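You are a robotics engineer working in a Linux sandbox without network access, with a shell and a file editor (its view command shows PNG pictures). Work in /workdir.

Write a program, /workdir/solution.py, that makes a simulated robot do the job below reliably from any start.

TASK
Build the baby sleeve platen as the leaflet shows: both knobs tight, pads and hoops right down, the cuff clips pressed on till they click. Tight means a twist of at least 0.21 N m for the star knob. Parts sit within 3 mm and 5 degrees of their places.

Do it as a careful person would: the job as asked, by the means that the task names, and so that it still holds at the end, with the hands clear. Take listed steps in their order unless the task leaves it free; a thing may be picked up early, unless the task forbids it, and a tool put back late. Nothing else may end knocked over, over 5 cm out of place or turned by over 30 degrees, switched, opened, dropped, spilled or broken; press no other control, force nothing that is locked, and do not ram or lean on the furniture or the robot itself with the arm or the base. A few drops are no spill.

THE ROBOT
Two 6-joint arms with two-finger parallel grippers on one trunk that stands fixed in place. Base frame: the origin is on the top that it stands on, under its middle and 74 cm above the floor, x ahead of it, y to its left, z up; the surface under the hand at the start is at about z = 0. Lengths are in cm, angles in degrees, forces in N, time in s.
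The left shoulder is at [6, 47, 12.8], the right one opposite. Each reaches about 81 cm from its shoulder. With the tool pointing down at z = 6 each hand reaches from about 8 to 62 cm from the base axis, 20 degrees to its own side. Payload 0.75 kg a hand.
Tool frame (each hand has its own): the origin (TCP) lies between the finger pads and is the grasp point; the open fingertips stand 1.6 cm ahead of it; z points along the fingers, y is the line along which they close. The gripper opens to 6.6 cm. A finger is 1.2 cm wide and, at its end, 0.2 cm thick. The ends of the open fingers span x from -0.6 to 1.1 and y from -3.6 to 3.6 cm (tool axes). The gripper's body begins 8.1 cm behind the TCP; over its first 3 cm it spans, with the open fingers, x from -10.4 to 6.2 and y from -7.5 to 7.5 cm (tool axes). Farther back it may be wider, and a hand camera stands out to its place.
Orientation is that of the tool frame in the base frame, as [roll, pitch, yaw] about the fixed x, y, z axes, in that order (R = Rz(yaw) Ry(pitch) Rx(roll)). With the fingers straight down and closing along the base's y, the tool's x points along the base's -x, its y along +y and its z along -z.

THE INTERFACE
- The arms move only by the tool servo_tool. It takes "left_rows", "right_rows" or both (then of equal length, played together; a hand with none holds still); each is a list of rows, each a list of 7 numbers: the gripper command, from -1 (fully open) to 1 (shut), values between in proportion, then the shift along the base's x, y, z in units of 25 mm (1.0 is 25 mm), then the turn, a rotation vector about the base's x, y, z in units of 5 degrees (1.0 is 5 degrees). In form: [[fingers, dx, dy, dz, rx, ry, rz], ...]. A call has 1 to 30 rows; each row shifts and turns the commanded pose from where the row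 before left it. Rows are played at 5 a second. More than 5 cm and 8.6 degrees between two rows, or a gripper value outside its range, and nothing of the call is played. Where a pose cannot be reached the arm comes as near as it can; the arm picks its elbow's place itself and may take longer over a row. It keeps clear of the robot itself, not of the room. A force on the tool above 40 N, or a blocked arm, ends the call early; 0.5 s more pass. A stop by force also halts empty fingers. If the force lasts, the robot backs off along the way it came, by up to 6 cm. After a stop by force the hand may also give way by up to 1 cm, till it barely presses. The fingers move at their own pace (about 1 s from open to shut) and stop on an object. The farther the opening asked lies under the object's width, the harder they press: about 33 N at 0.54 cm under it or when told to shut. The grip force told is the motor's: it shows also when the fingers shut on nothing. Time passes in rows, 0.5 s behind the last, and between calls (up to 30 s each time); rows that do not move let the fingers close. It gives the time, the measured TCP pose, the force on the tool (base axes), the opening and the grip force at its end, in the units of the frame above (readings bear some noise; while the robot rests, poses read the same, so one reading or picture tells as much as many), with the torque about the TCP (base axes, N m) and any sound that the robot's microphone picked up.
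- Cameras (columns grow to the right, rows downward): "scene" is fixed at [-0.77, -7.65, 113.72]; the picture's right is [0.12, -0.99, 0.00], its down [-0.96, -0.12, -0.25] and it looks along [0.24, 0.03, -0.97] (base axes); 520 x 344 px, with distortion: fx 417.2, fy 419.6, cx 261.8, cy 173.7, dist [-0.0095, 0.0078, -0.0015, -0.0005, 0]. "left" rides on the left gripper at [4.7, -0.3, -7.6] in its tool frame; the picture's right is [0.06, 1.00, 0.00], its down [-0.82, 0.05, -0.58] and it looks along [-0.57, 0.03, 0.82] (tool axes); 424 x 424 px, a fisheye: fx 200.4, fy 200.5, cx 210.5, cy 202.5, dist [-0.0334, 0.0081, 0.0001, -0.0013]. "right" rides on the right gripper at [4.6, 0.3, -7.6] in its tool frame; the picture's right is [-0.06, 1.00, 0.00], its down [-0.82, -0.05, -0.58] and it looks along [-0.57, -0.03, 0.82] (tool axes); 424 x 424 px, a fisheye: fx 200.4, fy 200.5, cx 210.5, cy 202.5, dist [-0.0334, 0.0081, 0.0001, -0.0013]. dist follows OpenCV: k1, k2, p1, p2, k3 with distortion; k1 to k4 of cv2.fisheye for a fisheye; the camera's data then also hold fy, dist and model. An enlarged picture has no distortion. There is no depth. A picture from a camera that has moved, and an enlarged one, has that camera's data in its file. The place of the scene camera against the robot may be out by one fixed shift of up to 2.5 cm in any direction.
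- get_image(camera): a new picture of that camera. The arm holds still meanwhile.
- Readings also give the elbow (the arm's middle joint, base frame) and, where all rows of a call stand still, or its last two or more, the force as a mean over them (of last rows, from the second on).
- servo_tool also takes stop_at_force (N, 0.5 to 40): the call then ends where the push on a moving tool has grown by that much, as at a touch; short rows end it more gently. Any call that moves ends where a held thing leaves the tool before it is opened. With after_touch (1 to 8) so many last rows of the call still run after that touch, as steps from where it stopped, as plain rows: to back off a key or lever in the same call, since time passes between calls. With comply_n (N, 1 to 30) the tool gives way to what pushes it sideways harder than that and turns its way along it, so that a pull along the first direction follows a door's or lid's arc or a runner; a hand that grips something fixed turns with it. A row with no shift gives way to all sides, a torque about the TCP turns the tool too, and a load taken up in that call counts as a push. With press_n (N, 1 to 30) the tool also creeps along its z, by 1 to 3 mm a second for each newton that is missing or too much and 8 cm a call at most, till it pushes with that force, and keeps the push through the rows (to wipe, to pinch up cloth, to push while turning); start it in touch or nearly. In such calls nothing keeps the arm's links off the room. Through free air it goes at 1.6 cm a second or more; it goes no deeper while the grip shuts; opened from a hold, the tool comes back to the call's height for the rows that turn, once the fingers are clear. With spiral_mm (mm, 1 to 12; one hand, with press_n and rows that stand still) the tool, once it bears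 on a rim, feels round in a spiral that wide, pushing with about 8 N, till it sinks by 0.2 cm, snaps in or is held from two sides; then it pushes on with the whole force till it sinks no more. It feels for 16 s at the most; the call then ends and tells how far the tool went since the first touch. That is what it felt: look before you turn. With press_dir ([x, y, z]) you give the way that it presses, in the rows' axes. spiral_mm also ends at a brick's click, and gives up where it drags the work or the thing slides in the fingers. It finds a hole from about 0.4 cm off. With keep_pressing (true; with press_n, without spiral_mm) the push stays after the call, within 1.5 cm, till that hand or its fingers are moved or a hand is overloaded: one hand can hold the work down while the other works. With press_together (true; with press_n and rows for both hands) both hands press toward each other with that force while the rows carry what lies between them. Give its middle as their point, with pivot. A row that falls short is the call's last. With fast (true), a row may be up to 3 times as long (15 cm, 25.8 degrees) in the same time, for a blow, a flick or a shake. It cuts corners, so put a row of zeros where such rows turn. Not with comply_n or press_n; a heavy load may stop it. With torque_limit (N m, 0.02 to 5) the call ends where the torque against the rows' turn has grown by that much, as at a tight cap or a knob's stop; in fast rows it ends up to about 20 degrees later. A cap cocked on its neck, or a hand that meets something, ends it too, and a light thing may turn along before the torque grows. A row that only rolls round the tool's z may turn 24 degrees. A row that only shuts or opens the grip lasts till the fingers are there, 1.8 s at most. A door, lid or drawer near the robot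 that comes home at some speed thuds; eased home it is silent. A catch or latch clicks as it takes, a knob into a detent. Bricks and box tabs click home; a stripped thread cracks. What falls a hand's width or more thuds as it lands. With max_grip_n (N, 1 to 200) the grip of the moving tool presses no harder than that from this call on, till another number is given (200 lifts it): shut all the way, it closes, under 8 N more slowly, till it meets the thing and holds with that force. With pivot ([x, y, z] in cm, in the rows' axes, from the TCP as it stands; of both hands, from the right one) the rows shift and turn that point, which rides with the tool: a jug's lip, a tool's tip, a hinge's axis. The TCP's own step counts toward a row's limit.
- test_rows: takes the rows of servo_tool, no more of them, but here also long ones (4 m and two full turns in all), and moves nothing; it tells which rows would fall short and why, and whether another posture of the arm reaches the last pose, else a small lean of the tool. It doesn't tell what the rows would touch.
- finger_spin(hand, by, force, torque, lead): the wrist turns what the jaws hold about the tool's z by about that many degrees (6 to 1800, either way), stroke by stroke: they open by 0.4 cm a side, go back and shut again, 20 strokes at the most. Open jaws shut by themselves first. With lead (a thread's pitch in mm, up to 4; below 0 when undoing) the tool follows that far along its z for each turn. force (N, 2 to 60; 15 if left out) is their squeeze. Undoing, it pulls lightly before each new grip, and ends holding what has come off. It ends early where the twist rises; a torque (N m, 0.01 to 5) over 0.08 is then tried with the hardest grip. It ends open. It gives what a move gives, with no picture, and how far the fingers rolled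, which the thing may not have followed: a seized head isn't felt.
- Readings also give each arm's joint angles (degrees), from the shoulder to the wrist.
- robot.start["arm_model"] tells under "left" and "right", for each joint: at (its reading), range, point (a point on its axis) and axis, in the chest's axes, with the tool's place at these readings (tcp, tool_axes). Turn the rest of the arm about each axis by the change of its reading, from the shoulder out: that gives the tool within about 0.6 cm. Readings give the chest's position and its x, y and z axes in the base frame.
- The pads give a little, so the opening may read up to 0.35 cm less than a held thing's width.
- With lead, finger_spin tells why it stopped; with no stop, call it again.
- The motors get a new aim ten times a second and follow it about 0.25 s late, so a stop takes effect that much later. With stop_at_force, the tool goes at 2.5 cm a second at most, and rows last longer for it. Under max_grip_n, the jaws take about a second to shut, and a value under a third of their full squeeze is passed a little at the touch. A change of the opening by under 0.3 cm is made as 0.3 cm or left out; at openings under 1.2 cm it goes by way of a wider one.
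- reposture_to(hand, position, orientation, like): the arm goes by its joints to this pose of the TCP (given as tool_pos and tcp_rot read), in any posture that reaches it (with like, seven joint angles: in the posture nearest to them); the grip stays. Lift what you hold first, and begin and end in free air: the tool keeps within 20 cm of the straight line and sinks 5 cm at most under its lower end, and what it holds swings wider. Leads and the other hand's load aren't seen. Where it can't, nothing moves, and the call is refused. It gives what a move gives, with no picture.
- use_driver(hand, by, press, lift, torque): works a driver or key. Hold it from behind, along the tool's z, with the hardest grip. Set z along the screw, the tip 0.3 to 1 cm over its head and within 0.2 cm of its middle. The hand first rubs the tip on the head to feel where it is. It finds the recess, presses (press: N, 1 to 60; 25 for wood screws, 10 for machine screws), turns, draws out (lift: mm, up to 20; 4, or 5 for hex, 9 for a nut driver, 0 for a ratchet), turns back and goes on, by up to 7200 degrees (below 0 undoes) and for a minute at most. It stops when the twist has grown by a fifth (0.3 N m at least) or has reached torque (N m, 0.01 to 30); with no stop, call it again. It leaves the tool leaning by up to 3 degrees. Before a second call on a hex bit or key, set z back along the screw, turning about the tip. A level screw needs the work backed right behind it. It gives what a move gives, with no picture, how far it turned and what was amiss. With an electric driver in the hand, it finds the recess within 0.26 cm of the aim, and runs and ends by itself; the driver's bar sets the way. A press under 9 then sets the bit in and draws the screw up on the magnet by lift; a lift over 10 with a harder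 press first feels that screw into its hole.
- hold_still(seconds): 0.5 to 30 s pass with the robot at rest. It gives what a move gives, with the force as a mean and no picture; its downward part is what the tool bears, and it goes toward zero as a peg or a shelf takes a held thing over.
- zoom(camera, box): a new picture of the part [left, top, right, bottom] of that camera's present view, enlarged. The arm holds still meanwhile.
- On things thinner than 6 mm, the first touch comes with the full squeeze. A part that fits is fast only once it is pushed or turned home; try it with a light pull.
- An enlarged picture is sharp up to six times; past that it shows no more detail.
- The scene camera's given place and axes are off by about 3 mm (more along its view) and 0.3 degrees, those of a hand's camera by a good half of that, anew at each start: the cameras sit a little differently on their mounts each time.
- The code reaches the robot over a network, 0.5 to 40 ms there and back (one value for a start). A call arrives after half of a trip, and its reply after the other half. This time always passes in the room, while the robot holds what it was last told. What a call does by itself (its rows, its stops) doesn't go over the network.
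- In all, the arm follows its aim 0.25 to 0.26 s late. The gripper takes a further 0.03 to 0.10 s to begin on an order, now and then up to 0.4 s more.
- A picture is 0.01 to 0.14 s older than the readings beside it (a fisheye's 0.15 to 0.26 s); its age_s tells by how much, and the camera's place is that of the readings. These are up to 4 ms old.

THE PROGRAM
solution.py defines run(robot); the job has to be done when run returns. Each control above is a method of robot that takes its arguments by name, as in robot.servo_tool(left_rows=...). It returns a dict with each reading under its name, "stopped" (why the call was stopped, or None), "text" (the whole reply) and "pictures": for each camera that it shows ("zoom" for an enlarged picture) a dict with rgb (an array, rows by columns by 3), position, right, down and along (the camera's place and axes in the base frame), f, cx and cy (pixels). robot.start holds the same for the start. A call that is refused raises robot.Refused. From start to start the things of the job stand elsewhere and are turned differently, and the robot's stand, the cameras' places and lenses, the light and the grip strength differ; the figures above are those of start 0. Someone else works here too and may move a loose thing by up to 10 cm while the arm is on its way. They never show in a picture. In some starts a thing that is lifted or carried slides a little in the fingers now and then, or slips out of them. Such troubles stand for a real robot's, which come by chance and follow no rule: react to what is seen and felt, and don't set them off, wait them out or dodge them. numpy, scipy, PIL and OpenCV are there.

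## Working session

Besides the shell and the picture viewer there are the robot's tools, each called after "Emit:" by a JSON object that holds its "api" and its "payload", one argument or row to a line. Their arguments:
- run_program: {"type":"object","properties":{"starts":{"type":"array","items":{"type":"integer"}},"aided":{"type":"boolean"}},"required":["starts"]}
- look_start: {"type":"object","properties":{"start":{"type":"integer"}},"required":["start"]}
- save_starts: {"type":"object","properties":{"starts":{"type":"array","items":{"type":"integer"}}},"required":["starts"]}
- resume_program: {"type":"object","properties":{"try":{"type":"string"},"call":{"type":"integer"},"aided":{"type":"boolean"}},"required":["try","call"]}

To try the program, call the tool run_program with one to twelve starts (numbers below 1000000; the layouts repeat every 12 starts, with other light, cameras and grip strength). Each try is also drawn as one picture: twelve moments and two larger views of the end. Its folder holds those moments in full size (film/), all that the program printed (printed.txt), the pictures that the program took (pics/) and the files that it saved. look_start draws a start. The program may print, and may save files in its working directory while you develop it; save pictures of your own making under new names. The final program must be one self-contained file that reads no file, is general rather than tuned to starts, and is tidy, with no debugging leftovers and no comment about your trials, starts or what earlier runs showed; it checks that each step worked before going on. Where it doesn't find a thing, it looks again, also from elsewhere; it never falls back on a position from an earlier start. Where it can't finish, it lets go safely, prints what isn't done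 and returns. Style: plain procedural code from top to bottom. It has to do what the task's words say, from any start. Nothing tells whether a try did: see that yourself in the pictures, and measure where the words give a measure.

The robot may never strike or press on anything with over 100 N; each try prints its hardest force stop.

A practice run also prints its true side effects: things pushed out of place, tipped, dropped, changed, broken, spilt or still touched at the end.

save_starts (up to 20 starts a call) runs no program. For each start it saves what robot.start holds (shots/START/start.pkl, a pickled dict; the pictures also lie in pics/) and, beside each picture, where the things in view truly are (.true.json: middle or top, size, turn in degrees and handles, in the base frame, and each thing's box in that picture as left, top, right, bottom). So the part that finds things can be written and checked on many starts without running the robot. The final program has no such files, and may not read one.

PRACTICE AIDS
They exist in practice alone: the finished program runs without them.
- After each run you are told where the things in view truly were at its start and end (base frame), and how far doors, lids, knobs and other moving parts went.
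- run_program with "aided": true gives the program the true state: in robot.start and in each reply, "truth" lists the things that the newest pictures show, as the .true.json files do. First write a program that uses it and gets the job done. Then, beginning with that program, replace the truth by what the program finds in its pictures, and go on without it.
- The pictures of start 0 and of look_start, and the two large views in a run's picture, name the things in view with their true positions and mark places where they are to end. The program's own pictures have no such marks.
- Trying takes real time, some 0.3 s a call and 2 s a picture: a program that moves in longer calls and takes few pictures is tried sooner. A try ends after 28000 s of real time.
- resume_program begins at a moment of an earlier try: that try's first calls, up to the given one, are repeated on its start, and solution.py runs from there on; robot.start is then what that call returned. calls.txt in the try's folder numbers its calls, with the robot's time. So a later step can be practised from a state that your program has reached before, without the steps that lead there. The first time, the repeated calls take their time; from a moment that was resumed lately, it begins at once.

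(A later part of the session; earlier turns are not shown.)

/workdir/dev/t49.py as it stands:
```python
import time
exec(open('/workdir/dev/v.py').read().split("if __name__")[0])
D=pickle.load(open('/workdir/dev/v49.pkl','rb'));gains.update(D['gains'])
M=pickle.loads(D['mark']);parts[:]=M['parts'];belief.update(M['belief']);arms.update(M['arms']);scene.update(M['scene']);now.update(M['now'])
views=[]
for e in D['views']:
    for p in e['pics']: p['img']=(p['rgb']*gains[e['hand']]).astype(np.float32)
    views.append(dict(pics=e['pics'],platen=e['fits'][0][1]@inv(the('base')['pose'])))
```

```bash
cd /workdir; F='\[rec\|surprise\|orient \|  find \|travel'; sed -n 249,1575p runs/063_start93/out.txt | grep -v "$F" | grep -v 'support\|steered\|view\|  load riser\|    lower' | cut -c1-250 | head -120
```

```text
PLAN riser right 7 True [0.2 4.5 1. ] 3.1 t 222.4
  measure riser [-0.16 -0.23  0.01 -0.01 -0.    1.13] 0.02 5 [0.02, 0.02, 0.03, 0.05, 0.02]
Trying again: the riser is not where it was
  MARK 5 riser call 185
  site 2.9
  plan riser [ 3.1  4.2 11.  11. ]
PLAN riser right 0 True [0.2 4.5 1. ] 3.1 t 237.5
  measure riser [-0.01  0.    0.03  0.32  0.09 -0.  ] 0.94 245 [0.94, 0.75, 0.73, 0.71, 0.66]
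  holes [ 0.5  -0.28]
  measure riser [-0.01 -0.   -0.01  0.04  0.01  0.06] 0.95 233 [0.95]
  holes [ 0.5  -0.28]
  measure riser [-0.   -0.01 -0.04 -0.22 -0.03  0.01] 0.97 228 [0.97]
  holes [ 0.5  -0.28]
  closed in [ 0.05  0.02 -0.05 -0.14  0.13  0.22]
  width 2.77 32.9
  MARK 6 riser held call 209
   REMARK right [ 61.  31.  65.   1.  83. -38.] [  1.  -48.4  67.7  -0.1 -20.3 -14.5] heard: thud | stopped in row 9 (right hand): the held thing left the tool; the commanded pose is now the measured one
Trying again: stopped in row 9 (right hand): the held thing left the tool; the commanded pose is now the measured one
  MARK 7 riser call 210
  astray riser [(np.float32(2.29), array([24.6, -7. ,  2.5]), 102, 3), (np.float32(2.22), array([ 25.2, -10.4,   2.4]), 102, 1), (np.float32(2.22), array([25.1, -9.8,  2.4]), -78, 1), (np.float32(2.22), array([ 25.2, -10.4,   2.4]), 102, 1)]
  state [[-8.18, -3.51, -0.03], [4.35, -2.55, 0.02]] [   0.2    4.9 -171.1]
  state [[-8.18, 5.49, -0.03], [4.35, 6.45, 0.02]] [   0.2    4.9 -171.1]
PLAN riser right 1 True [0.2 4.5 1. ] 6.5 t 443.8
  measure riser [-0.1   0.   -0.1  -0.1   1.57 -0.05] 0.84 219 [0.84, 0.8, 0.73, 0.81, 0.78]
  holes [-0.27  0.5 ]
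Trying again: the riser lies another way round
  MARK 8 riser call 320
  astray riser [(np.float32(2.24), array([ 25.2, -10.4,   2.4]), 102, 1), (np.float32(2.23), array([ 25.3, -10.6,   2.4]), 102, 87), (np.float32(2.23), array([ 25.3, -10.6,   2.4]), -78, 87), (np.float32(2.23), array([ 25.2, -10.4,   2.4]), 102, 1)]
  state [[-4.83, -3.13, -0.05], [7.7, -2.18, -0.07]] [  -0.4    0.7 -171.3]
  state [[-4.83, 5.87, -0.05], [7.7, 6.82, -0.07]] [  -0.4    0.7 -171.3]
PLAN riser right 14 True [0.2 4.5 1. ] 5.0 t 656.3
  measure riser [-0.73  3.28 -0.03 -1.07 -0.19  0.12] 0.87 175 [0.77, 0.74, 0.63, 0.87, 0.57]
  holes [-0.13  0.5 ]
Trying again: the riser lies another way round
  MARK 9 riser call 430
  astray riser [(np.float32(2.34), array([24.5, -7.1,  2.5]), 102, 1), (np.float32(2.26), array([ 25.2, -10.4,   2.4]), 102, 1), (np.float32(2.25), array([ 25.2, -10.3,   2.4]), 102, 0), (np.float32(2.25), array([ 25.3, -10.3,   2.5]), 102, 2)]
  state [[-8.16, -3.6, -0.03], [4.37, -2.64, -0.01]] [   0.2    1.6 -171.2]
  state [[-8.16, 5.4, -0.03], [4.37, 6.36, -0.01]] [   0.2    1.6 -171.2]
PLAN riser right 9 True [0.2 4.5 1. ] 6.7 t 868.2
  measure riser [-0.09  0.05 -0.03  0.05  1.14  0.14] 0.82 206 [0.82, 0.75, 0.73, 0.71, 0.76]
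  holes [-0.27  0.5 ]
Trying again: the riser lies another way round
  MARK 10 riser call 541
  astray riser [(np.float32(2.25), array([ 25.2, -10.4,   2.4]), 102, 1), (np.float32(2.24), array([ 25.2, -10.4,   2.5]), 102, 1), (np.float32(2.23), array([ 25.3, -10.4,   2.5]), 102, 2), (np.float32(2.19), array([ 25.1, -10.1,   2.4]), -78, 1)]
  state [[-4.83, -3.16, -0.01], [7.7, -2.23, -0.06]] [  -0.6   -1.4 -171.5]
  state [[-4.83, 5.84, -0.01], [7.7, 6.77, -0.06]] [  -0.6   -1.4 -171.5]
PLAN riser right 21 True [0.2 4.5 1. ] 5.0 t 1085.4
  measure riser [-0.02 -0.01 -0.21 -3.77 -0.51  0.16] 0.74 192 [0.74, 0.68, 0.64, 0.72, 0.58]
  holes [ 0.11 -0.25]
  measure riser [-0.03  0.02  0.06  0.72  0.25 -0.11] 0.75 180 [0.75]
  holes [ 0.11 -0.26]
  measure riser [0.01 0.01 0.19 2.98 0.61 0.26] 0.72 153 [0.72]
  holes [ 0.11 -0.12]
  closed in [-0.09  0.18 -0.16 -2.91 -1.04 -0.31]
  width 2.75 32.9
  MARK 11 riser held call 670
    entered [0.09 0.02 0.22] [-0.6, -0.5, -2.6]
  state [[0.18, 0.09, 5.43], [0.23, 0.07, 4.68]] [ 0.3 -6.8  0.2]
    entered [ 0.16  0.18 -0.25] [0.8, 1.8, 2.2]
  state [[0.14, -0.05, 5.39], [0.17, -0.08, 4.75]] [ 0.1 -5.8  0.2]
    entered [ 0.03 -0.02 -0.07] [-0.5, -1.4, 1.8]
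  state [[0.3, -0.1, 5.42], [0.35, -0.11, 4.69]] [-0.2 -6.7  0.1]
    entered [ 0.1  -0.03 -0.1 ] [-0.7, -2.1, 1.8]
  state [[-0.13, -0.01, 5.36], [-0.1, -0.03, 4.79]] [ 0.1 -5.2  0.2]
    entered [-0.15  0.   -0.14] [-1.1, -1.0, 1.1]
  state [[0.09, 0.18, 5.36], [0.12, 0.2, 4.73]] [-0.  -5.7 -0.2]
    entered [-0.14  0.1  -0.11] [-0.4, -1.1, 1.2]
  state [[0.17, -0.15, 5.38], [0.21, -0.17, 4.67]] [-0.1 -6.5  0.2]
Trying again: the riser won't go onto its seat
  MARK 12 riser call 843
  site 3.9
  plan riser [ 4.3  6.1 11.  11. ]
PLAN riser right 8 True [0.2 4.5 1. ] 4.3 t 1536.3
  measure riser [-0.   -0.    0.    0.01  0.13  0.06] 0.87 200 [0.87, 0.79, 0.75, 0.88, 0.74]
  holes [ 0.12 -0.13]
  measure riser [ 0.01 -0.    0.02  0.04 -0.04 -0.  ] 0.86 173 [0.86]
  holes [ 0.11 -0.1 ]
  measure riser [-0.2   0.06 -0.18 -0.04  0.93  0.34] 0.81 149 [0.81]
  holes [ 0.11 -0.13]
  closed in [-0.07  0.04 -0.14  0.73  0.18 -0.3 ]
  width 2.77 33.0
  MARK 13 riser held call 879
    entered [ 0.1   0.11 -0.55] [0.1, 1.5, 0.3]
  state [[0.09, -0.03, 5.45], [0.15, 0.02, 4.55]] [-0.  -8.2 -0.4]
    entered [ 0.18 -0.12 -0.36] [0.7, -2.1, -1.5]
  state [[0.29, -0.16, 5.47], [0.35, -0.15, 4.56]] [ 0.  -8.3 -0.1]
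    entered [-0.01  0.06 -0.21] [0.4, 0.9, 2.7]
  state [[0.13, -0.05, 5.45], [0.21, -0.04, 4.45]] [ 0.3 -9.1 -0.1]
    entered [-0.03  0.03 -0.11] [-0.8, -0.8, 3.5]
  state [[-0.11, -0.13, 5.46], [-0.03, -0.17, 4.48]] [-0.6 -9.   0.3]
    entered [ 0.15  0.14 -0.01] [-0.1, 1.1, 2.1]
  state [[0.04, 0.02, 5.41], [0.11, 0.04, 4.49]] [ 0.1 -8.4 -0.2]
    entered [ 0.01  0.1  -0.08] [-1.6, -0.2, 1.0]
  state [[0.14, -0.23, 5.47], [0.25, -0.26, 4.35]] [ -0.1 -10.3   0.3]
Trying again: the riser won't go onto its seat
  MARK 14 riser call 1070
  site 3.9
  plan riser [ 4.4  6.1 11.  11. ]
PLAN riser right 2 True [0.2 4.5 1. ] 4.4 t 2007.1
  measure riser [ 0.17 -0.02  0.08 -0.01  0.76 -0.93] 0.76 199 [0.76, 0.72, 0.65, 0.78, 0.58]
  holes [ 0.13 -0.28]
  measure riser [-0.01 -0.03  0.14  0.01  0.62  0.12] 0.73 174 [0.73]
  holes [ 0.12 -0.27]
  measure riser [-0.   -0.01  0.03 -0.    0.09  0.03] 0.74 168 [0.74]
  holes [ 0.12 -0.26]
  closed in [-0.01 -0.05 -0.1  -0.25 -0.31  0.26]
  width 2.77 33.0
  MARK 15 riser held call 1108
    entered [-0.14 -0.04  0.1 ] [-0.1, -0.7, -2.0]
  state [[0.2, 0.07, 5.49], [0.26, 0.11, 4.58]] [ 0.1 -8.3 -0.4]
    entered [-0.03 -0.05 -0.07] [-0.7, -2.9, -2.6]
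  state [[0.08, -0.07, 5.46], [0.16, -0.11, 4.49]] [-0.2 -8.8  0.4]
    entered [-0.08  0.03  0.21] [-1.3, -2.1, -2.4]
  state [[0.14, -0.09, 5.48], [0.21, -0.06, 4.53]] [-0.1 -8.7 -0.2]
   REMARK right [ 61.  24.  81.   8.  63. -39.] [-5.4 -2.5  0.   0.4  3.2 -3.7] stopped in row 5 (right hand): the held thing left the tool; the commanded pose is now the measured one
Trying again: stopped in row 5 (right hand): the held thing left the tool; the commanded pose is now the measured one
  MARK 16 riser call 1208
  site 3.9
  plan riser [ 6.5  8.7 11.  11. ]
PLAN riser left 7 True [0.2 4.5 1. ] 6.5 t 2255.7
```

View /workdir/runs/063_start93/film.png

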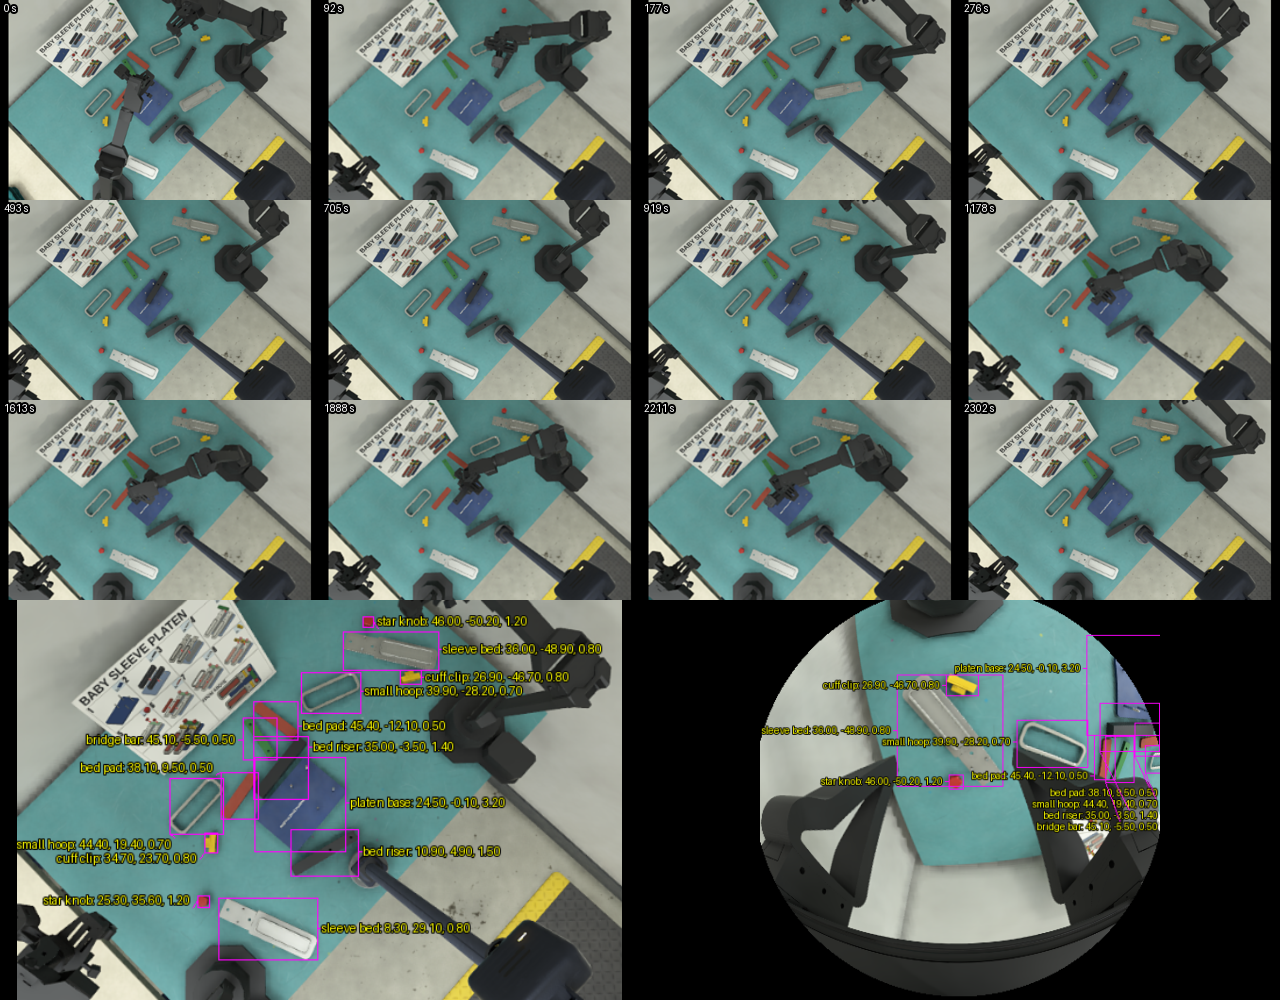

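```bash
cd /workdir; F='\[rec\|surprise\|orient \|  find \|travel'; for s in 86 87; do echo == $s; grep -n 'PLAN\|Trying\|astray' runs/063_start$s/out.txt | cut -c1-200 | tail -12; done; echo; tail -130 runs/063_start86/out.txt | grep -v "$F" | grep -v 'support\|steered\|view' | cut -c1-170 | tail -30;  grep -n 'find riser' runs/063_start90/out.txt | awk '$(NF-3)>0.64 && $NF>0.6' | cut -c1-120 | tail; grep -n 'Trying' runs/063_start{85,88,89,92,94,95}/out.txt | cut -c1-170; ls -la runs/063_start9[016]/log.pkl; free -m
```

```text
== 86
583:PLAN bar right 8 True [8.2 0.  4.4] 6.1 t 612.6
679:PLAN knob right 0 True [ 8.2 -4.5  5.4] 3.1 t 701.9
816:PLAN knob left 19 False [ 39. -12.   0.] 19.4 t 1040.3
867:PLAN knob right 20 True [8.2 4.5 5.4] 3.7 t 1085.2
1015:PLAN pad right 0 True [-7.8  4.5  5.2] 4.4 t 1452.2
1104:PLAN pad left 9 True [-7.8 -4.5  5.2] 5.9 t 1527.5
1196:PLAN hoop right 7 True [-7.8  4.5  4.4] 4.2 t 1624.0
1285:PLAN hoop left ('fasten', 0) None [0. 0. 0.] 1.9 t 1755.0
1312:Trying again: the hoop is not where it was
1434:  astray hoop []
1436:PLAN hoop left 7 True [-7.8  4.5  4.4] 4.0 t 1945.4
1623:Trying again: the hoop won't go onto its seat
== 87
700:Trying again: the bed won't go onto its seat
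712:Trying again: stopped in row 6 (left hand): the held thing left the tool; the commanded pose is now the measured one
721:PLAN bed left 9 True [-3.4  4.5  4. ] 4.1 t 938.7
824:PLAN bed right 10 False [ 27. -36.   0.] 17.1 t 1071.9
871:PLAN bed right 9 True [-3.4 -4.5  4. ] 4.3 t 1117.3
970:PLAN bar left 9 True [8.2 0.  4.4] 6.4 t 1204.0
1070:PLAN knob left 0 True [8.2 4.5 5.4] 3.1 t 1292.5
1222:PLAN knob right 0 True [ 8.2 -4.5  5.4] 3.6 t 1674.2
1367:PLAN pad left 1 True [-7.8  4.5  5.2] 6.5 t 2035.8
1459:PLAN pad right 2 True [-7.8 -4.5  5.2] 7.2 t 2154.1
1576:PLAN hoop left 9 True [-7.8  4.5  4.4] 4.3 t 2275.9
1630:Trying again: the hoop slipped out of the fingers

    entered [ 0.07 -0.05 -0.1 ] [0.0, -0.9, -0.8]
    lower [ 0.1   0.03  1.35 -0.57 -0.28 -0.14] [-0.4, 3.7, 10.0] None
  load hoop [ 0.02 -0.   -0.04 -0.22 -1.37 -0.15] 0.92 443 SLIPPED
  state [[-0.02, -0.15, 1.37], [-0.02, -0.1, 1.33]] [-0.3 -0.1 -0.2]
  load hoop [-0.01 -0.   -0.   -0.09  0.11  0.03] 0.84 406 
  load hoop [-0.01 -0.   -0.   -0.03  0.08  0.01] 0.93 459 
    entered [-0.08 -0.28 -0.17] [-1.5, 0.3, -0.6]
    lower [ 0.02 -0.34  1.29 -0.9  -0.36 -0.14] [0.2, -1.1, 11.1] None
  load hoop [ 0.   -0.   -0.01 -0.09 -0.44 -0.01] 0.92 444 
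  state [[-0.2, -0.05, 1.31], [-0.2, -0.01, 1.39]] [-0.3  0.3 -0.2]
  load hoop [-0.01  0.   -0.01 -0.14 -0.14 -0.  ] 0.91 441 
  load hoop [-0.   -0.   -0.01 -0.09 -0.14  0.01] 0.94 461 
    entered [-0.08 -0.09 -0.2 ] [1.2, -0.4, 2.7]
    lower [-0.06 -0.16  1.27 -0.72 -0.3   0.17] [-0.3, -0.1, 10.1] None
  load hoop [ 0.01 -0.   -0.02 -0.19 -0.97  0.  ] 0.93 450 
  state [[-0.38, 0.07, 1.32], [-0.38, 0.03, 1.33]] [-0.1  0.   0.2]
  load hoop [ 0.01 -0.   -0.02 -0.21 -0.9   0.  ] 0.94 434 
  load hoop [ 0.   -0.   -0.02 -0.16 -0.9   0.  ] 0.92 458 
    entered [ 0.07 -0.04 -0.02] [-1.6, 2.2, -1.3]
    lower [ 0.09 -0.26  1.29 -0.95 -0.25  0.16] [1.8, -1.5, 8.8] None
  load hoop [ 0.01  0.   -0.01  0.24 -1.34  0.04] 0.89 434 
  state [[-0.29, 0.08, 1.27], [-0.29, 0.07, 1.38]] [-0.6  0.5  0. ]
  load hoop [ 0.   -0.    0.    0.09 -1.05  0.07] 0.86 433 
  load hoop [ 0.02 -0.   -0.03 -0.19 -1.4  -0.03] 0.92 460 SLIPPED
    entered [-0.   -0.22  0.16] [-0.9, 1.0, -1.0]
    lower [ 0.   -0.1   1.25 -0.44 -0.27  0.11] [0.0, 0.4, 8.9] None
  load hoop [ 0.    0.    0.    0.09 -0.    0.01] 0.93 449 
  state [[-0.11, -0.18, 1.22], [-0.11, -0.17, 1.33]] [-0.3  0.4 -0.1]
Trying again: the hoop won't go onto its seat
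  MARK 36 hoop call 1480
22:  find riser [ 30.1 -28.8   1.5] 0 -90 0.98 410 0.83 1.0
768:  find riser [34.2 57.6  1.5] 0 179 0.7 65 0.4 0.94
927:  find riser [ 39.  -68.4   1.6] 0 0 0.67 86 0.39 0.9
928:  find riser [ 42.8 -68.4   1.6] 0 0 0.77 79 0.41 0.73
1109:  find riser [34.2 57.5  1.5] 0 -1 0.66 57 0.39 0.94
runs/063_start85/out.txt:330:Trying again: the base won't slide
runs/063_start85/out.txt:570:Trying again: the right arm won't go where it is sent
runs/063_start85/out.txt:622:Trying again: stopped in row 7 (left hand): the held thing left the tool; the commanded pose is now the measured one
runs/063_start89/out.txt:304:Trying again: stopped in row 6 (left hand): the held thing left the tool; the commanded pose is now the measured one
runs/063_start89/out.txt:553:Trying again: stopped in row 7 (right hand): the held thing left the tool; the commanded pose is now the measured one
runs/063_start89/out.txt:594:Trying again: stopped in row 7 (right hand): the held thing left the tool; the commanded pose is now the measured one
runs/063_start89/out.txt:723:Trying again: the bar is not where it was
runs/063_start89/out.txt:803:Trying again: stopped in row 7 (right hand): the held thing left the tool; the commanded pose is now the measured one
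runs/063_start89/out.txt:1897:Trying again: stopped in row 5 (left hand): the held thing left the tool; the commanded pose is now the measured one
runs/063_start92/out.txt:603:Trying again: the hand can't get to the bed
runs/063_start94/out.txt:230:Trying again: the hand can't get to the bed
runs/063_start94/out.txt:259:Trying again: the hand can't get to the bed
runs/063_start94/out.txt:288:Trying again: the hand can't get to the bed
runs/063_start95/out.txt:335:Trying again: the base won't slide
runs/063_start95/out.txt:598:Trying again: out of reach
runs/063_start95/out.txt:2092:Trying again: stopped in row 12 (right hand): the held thing left the tool; the commanded pose is now the measured one
runs/063_start95/out.txt:2135:Trying again: stopped in row 10 (right hand): the held thing left the tool; the commanded pose is now the measured one
runs/063_start95/out.txt:2275:Trying again: stopped in row 6 (left hand): the held thing left the tool; the commanded pose is now the measured one
-rw-r--r-- 1 agent agent  99661918 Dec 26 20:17 runs/063_start90/log.pkl
-rw-r--r-- 1 agent agent 256054062 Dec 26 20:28 runs/063_start91/log.pkl
-rw-r--r-- 1 agent agent 241298430 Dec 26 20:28 runs/063_start96/log.pkl
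               total        used        free      shared  buff/cache   available
Mem:            3984         422        3039          13         809        3561
Swap:              0           0           0
```

```bash
cd /workdir; cat dev/j49c.py; F='\[rec\|surprise\|orient \|  find \|travel'; n=$(grep -n 'PLAN hoop' runs/063_start87/out.txt | head -1 | cut -d: -f1); tail -n +$n runs/063_start87/out.txt | grep -v "$F" | grep -v 'support\|steered\|view' | cut -c1-200 | head -60
```

```text
exec(open('/workdir/dev/t49.py').read())
pics=[carried_over(p,inv(v['platen'])) for v in views for p in v['pics']]
def go(p,true):
    t=time.time();kind=p['kind']
    print(kind,'true',apply(true,middle(kind)).round(1),round(heading(true)))
    find_astray(pics,p);print(time.time()-t)
go(the('hoop'),pose(36.6,-15.6,2.2,20))
for kind in ('pad','knob','bar'):
    p=the(kind);keep=p['pose'];p['pose']=None
    go(p,keep);p['pose']=keep
p=the('clip');p['pose']=None;go(p,pose())
PLAN hoop left 9 True [-7.8  4.5  4.4] 4.3 t 2275.9
  measure hoop [ 0.01  0.01  0.01 -0.29 -0.18  0.12] 0.95 371 [0.95, 0.81, 0.77, 0.71, 0.71]
  measure hoop [ 0.    0.    0.01 -0.07 -0.2   0.02] 0.99 344 [0.99]
  measure hoop [-0.    0.    0.   -0.04 -0.1   0.01] 0.96 310 [0.96]
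  closed in [ 0.08 -0.04  0.03  0.24 -0.51 -0.07]
  width 5.78 27.6
  load hoop [-0.04  0.   -0.01 -0.15  0.36 -0.08] 0.97 474 
  MARK 36 hoop held call 1557
  load hoop [-0.14  0.01  0.64  0.17 -0.16 -0.08] 0.95 468 SLIPPED
  load hoop [ 0.01 -0.01  0.01 -0.09 -0.17 -0.02] 1.0 513 
   REMARK left [-69.  19.  94. -13.  75. -56.] [-0.5 -0.5 -0.6 -1.1 -2.4  0.2] stopped in row 10 (left hand): the held thing left the tool; the commanded pose is now the measured one
    entered [ 0.15  1.58 -0.23] [-1.7, 20.2, 9.5]
   REMARK left [-68.  18.  96. -14.  74. -56.] [-0.4  0.6 -1.2  0.3  0.9 -0.7] stopped in row 30 (left hand): the force on the tool passed its limit at 42 N (the readings are from after the stop); the
    lower [ 0.24  1.66  1.14  3.35  0.56 -0.38] [-1.3, 3.1, 0.4] stopped in row 30 (left hand): the force on the tool passed its limit at 42 N (the readings are from after the stop); the commanded pos
Trying again: the hoop slipped out of the fingers
  MARK 37 hoop call 1585
```

```bash
cd /workdir; sed -n 1255,1312p runs/063_start86/out.txt | grep -v '\[rec\|orient loose\|travel\|press' | cut -c1-170; cat dev/t49.py; sed -n 1719,1762p runs/063_start91/out.txt | grep 'rec\|measure\|surprise' | cut -c1-100; ls dev | tr '\n' ' '
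```

```text
  orient platen [-0.03  0.06  0.06  0.03  0.12  0.4 ] 0.77 792 sd [0.01 0.01 0.01 0.1  0.15 0.1 ] [np.float64(0.1), np.float64(-0.4)]
    surprise 0.6
    surprise 0.6
  support 10 [ 0.04  0.03  0.02 -0.28 -0.45 -0.18] 0.77 1334 [0.01 0.01 0.01 0.05 0.06 0.04]
  support 1 [ 0.03  0.01 -0.01 -0.1   0.17 -0.13] 0.63 236 [0.01 0.01 0.02 0.16 0.17 0.05]
  orient platen [ 0.02  0.01  0.05 -0.15  0.05 -0.11] 0.8 1068 sd [0.01 0.01 0.01 0.07 0.09 0.1 ] [np.float64(-0.1), np.float64(-0.9)]
    surprise 0.4
  support 10 [-0.04  0.05 -0.04 -0.3   0.04  0.15] 0.83 1405 [0.02 0.01 0.01 0.05 0.07 0.08]
  support 1 [ 0.04 -0.01 -0.01 -0.03 -0.12 -0.22] 0.79 327 [0.01 0.02 0.02 0.15 0.17 0.05]
  measure hoop [ 0.1  -0.04  0.09 -0.52  0.95 -0.06] 0.78 878 [0.78]
  state [[0.1, -0.05, -0.03], [0.1, -0.04, 0.21]] [-0.5  1.  -0.1]
  state [[0.1, -0.05, -0.03], [0.1, -0.04, 0.21]] [-0.5  1.  -0.1]
  MARK 33 hoop call 1153
PLAN hoop left ('fasten', 0) None [0. 0. 0.] 1.9 t 1755.0
  orient platen [ 0.2   0.06 -0.02 -0.16 -0.06 -0.06] 0.72 746 sd [0.02 0.01 0.03 0.17 0.16 0.13] [np.float64(-0.3), np.float64(-1.0)]
    surprise 1.5
    surprise 0.6
  measure hoop [ 0.02  0.09  0.25 -1.28  0.41  0.14] 0.57 230 [0.57]
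    steered [-0.02  0.05 -0.13] [-0.   0.2  0.2] 
  orient platen [-0.01  0.02 -0.05  0.16  0.62 -0.3 ] 0.8 574 sd [0.02 0.01 0.02 0.12 0.17 0.15] [np.float64(-0.5), np.float64(-1.0)]
    surprise 2.6
  measure hoop [-0.    0.02  0.   -0.21 -0.    0.05] 0.65 209 [0.65]
    steered [ 0.02  0.03 -0.05] [ 0.2 -0.4 -0.1] 
  orient platen [-0.03 -0.03 -0.02  0.04  0.46 -0.01] 0.78 491 sd [0.02 0.02 0.02 0.13 0.18 0.2 ] [np.float64(-0.2), np.float64(-0.8)]
    surprise 1.2
  measure hoop [ 0.   -0.21  0.04  0.48 -0.93  0.13] 0.54 160 [0.54]
Trying again: the hoop is not where it was
import time
exec(open('/workdir/dev/v.py').read().split("if __name__")[0])
D=pickle.load(open('/workdir/dev/v49.pkl','rb'));gains.update(D['gains'])
M=pickle.loads(D['mark']);parts[:]=M['parts'];belief.update(M['belief']);arms.update(M['arms']);scene.update(M['scene']);now.update(M['now'])
views=[]
for e in D['views']:
    for p in e['pics']: p['img']=(p['rgb']*gains[e['hand']]).astype(np.float32)
    views.append(dict(pics=e['pics'],platen=e['fits'][0][1]@inv(the('base')['pose'])))
    surprise 0.8
    [rec 466 t=2249 cpu=179]
    [rec 467 t=2249 cpu=179]
    [rec 468 t=2249 cpu=179]
    [rec 469 t=2253 cpu=179]
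    surprise 39.5
    [rec 470 t=2253 cpu=180]
  measure hoop [ 0.11  0.08  0.25 -1.47 -0.46  0.08] 0.77 451 [0.77]
    [rec 471 t=2253 cpu=180]
    [rec 472 t=2257 cpu=180]
    surprise 0.8
    [rec 473 t=2257 cpu=180]
  measure hoop [-0.01  0.12  0.32  1.17  0.52 -0.19] 0.61 247 [0.61]
    [rec 474 t=2257 cpu=180]
    [rec 475 t=2262 cpu=180]
    surprise 5.4
    [rec 476 t=2262 cpu=180]
  measure hoop [-0.05  0.22 -0.03 -0.32 -0.17 -0.08] 0.59 190 [0.59]
    [rec 477 t=2262 cpu=180]
    [rec 478 t=2266 cpu=181]
    surprise 0.8
    [rec 479 t=2266 cpu=181]
  measure hoop [-0.03  0.2   0.05 -0.4  -0.32 -0.17] 0.53 163 [0.53]
    [rec 480 t=2266 cpu=181]
F.pkl _all.py b_knob.py b_pad.py b_pad2.py baseT.pkl bedT.pkl bundle.py c0.py drop.py drop2.py e1.py e10.py e11.py e12.py e13.py e14.py e15.py e16.py e17.py e18.py e19.py e2.py e20.py e3.py e4.py e5.py e6.py e7.py e8.py ed.py ed13.py ed14a.py ed14b.py errs.pkl errs.py explib.py f49.pkl final_058.py g_base.py g_fing.py g_fing2.py g_parts.py geo0.py gl.py hook.py j49.py j49b.py j49c.py k0.py k108.py k72.py k74.py mark.py names.py opt.py opt4.py ov0.py ov1.py p1.py p10.py p11.py p12.py p13.py p14.py p15.py p16.py p17.py p18.py p19.py p2.py p20.py p21.py p22.py p23.py p24.py p3.py p4.py p5.py p6.py p7.py p8.py p9.py r72.py r72b.py reachable.py sim.py src_ctx10 src_ctx11 src_ctx12 src_ctx13a src_ctx13b src_ctx14a src_ctx3 src_ctx4 src_ctx5 src_ctx6 src_ctx7 src_ctx8 src_ctx9 state.py sv.py t1.py t10.py t11.py t12.py t13.py t14.py t15.py t2.py t3.py t4.py t48.py t49.py t49a.py t5.py t52.py t6.py t7.py t8.py t9.py t_find.py t_holes.py t_k.py t_stud0.png t_stud1.png t_wall.py t_wall2.py tidy1.py tries.py v.py v49.pkl vox.py why.py wrap.py x49.py xl.py 
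```

```bash
cd /workdir; cat dev/v.py; python3 dev/v.py 063_start91 471 474 477 480 2>&1 | tail -3; ls -la m*.png
```

```text
# usage: v.py run rec[:pic] ...   -> m.png
import sys,glob,pickle
exec(''.join(open(f).read() for f in sorted(glob.glob('/workdir/src/[0-9]*.py')))+open('/workdir/dev/hook.py').read())
def load(run,full=False):
    D=pickle.load(open(glob.glob(f'/workdir/runs/{run}*/log.pkl')[0],'rb'))
    gains.update(D['gains']);arms.update(D['arms']);belief.update(D['belief'])
    for e in D["log"] if full else ():
        for p in e['pics'] or []: p['img']=(p['rgb']*gains[e['hand']]).astype(np.float32)
    return D
def sheet(ims,cols,name='/workdir/m.png'):
    H=max(i.shape[0] for i in ims);W=max(i.shape[1] for i in ims);cols=min(cols,len(ims))
    m=np.zeros((H*((len(ims)+cols-1)//cols),W*cols,3),np.uint8)
    for k,i in enumerate(ims): m[k//cols*H:][:i.shape[0],k%cols*W:k%cols*W+i.shape[1]]=i
    cv2.imwrite(name,m)
if __name__=='__main__':
    D=load(sys.argv[1]);ims=[];sc=1.2;cols=3;raw=False
    for a in sys.argv[2:]:
        if a[0]=='s': sc=float(a[1:]);continue
        if a[0]=='c': cols=int(a[1:]);continue
        if a=='raw': raw=not raw;continue
        n,*k=a.split(':');e=D['log'][int(n)]
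        for j,p in enumerate(e['pics']):
            if k and str(j) not in k[0]: continue
            p['img']=(p['rgb']*gains[e['hand']]).astype(np.float32);im=draw_fit(p,[] if raw else e['fits'],e['blockers'],sc);cv2.putText(im,f"{n}:{j} {e['what']}",(4,14),0,.5,(255,255,255));ims.append(im)
    sheet(ims,cols)
-rw-r--r-- 1 agent agent 3081039 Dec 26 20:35 m.png
-rw-r--r-- 1 agent agent  561378 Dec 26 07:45 m1.png
-rw-r--r-- 1 agent agent  412601 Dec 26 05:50 m2.png
-rw-r--r-- 1 agent agent 1373128 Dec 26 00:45 m_det.png
-rw-r--r-- 1 agent agent 3127027 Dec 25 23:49 m_scene.png
```

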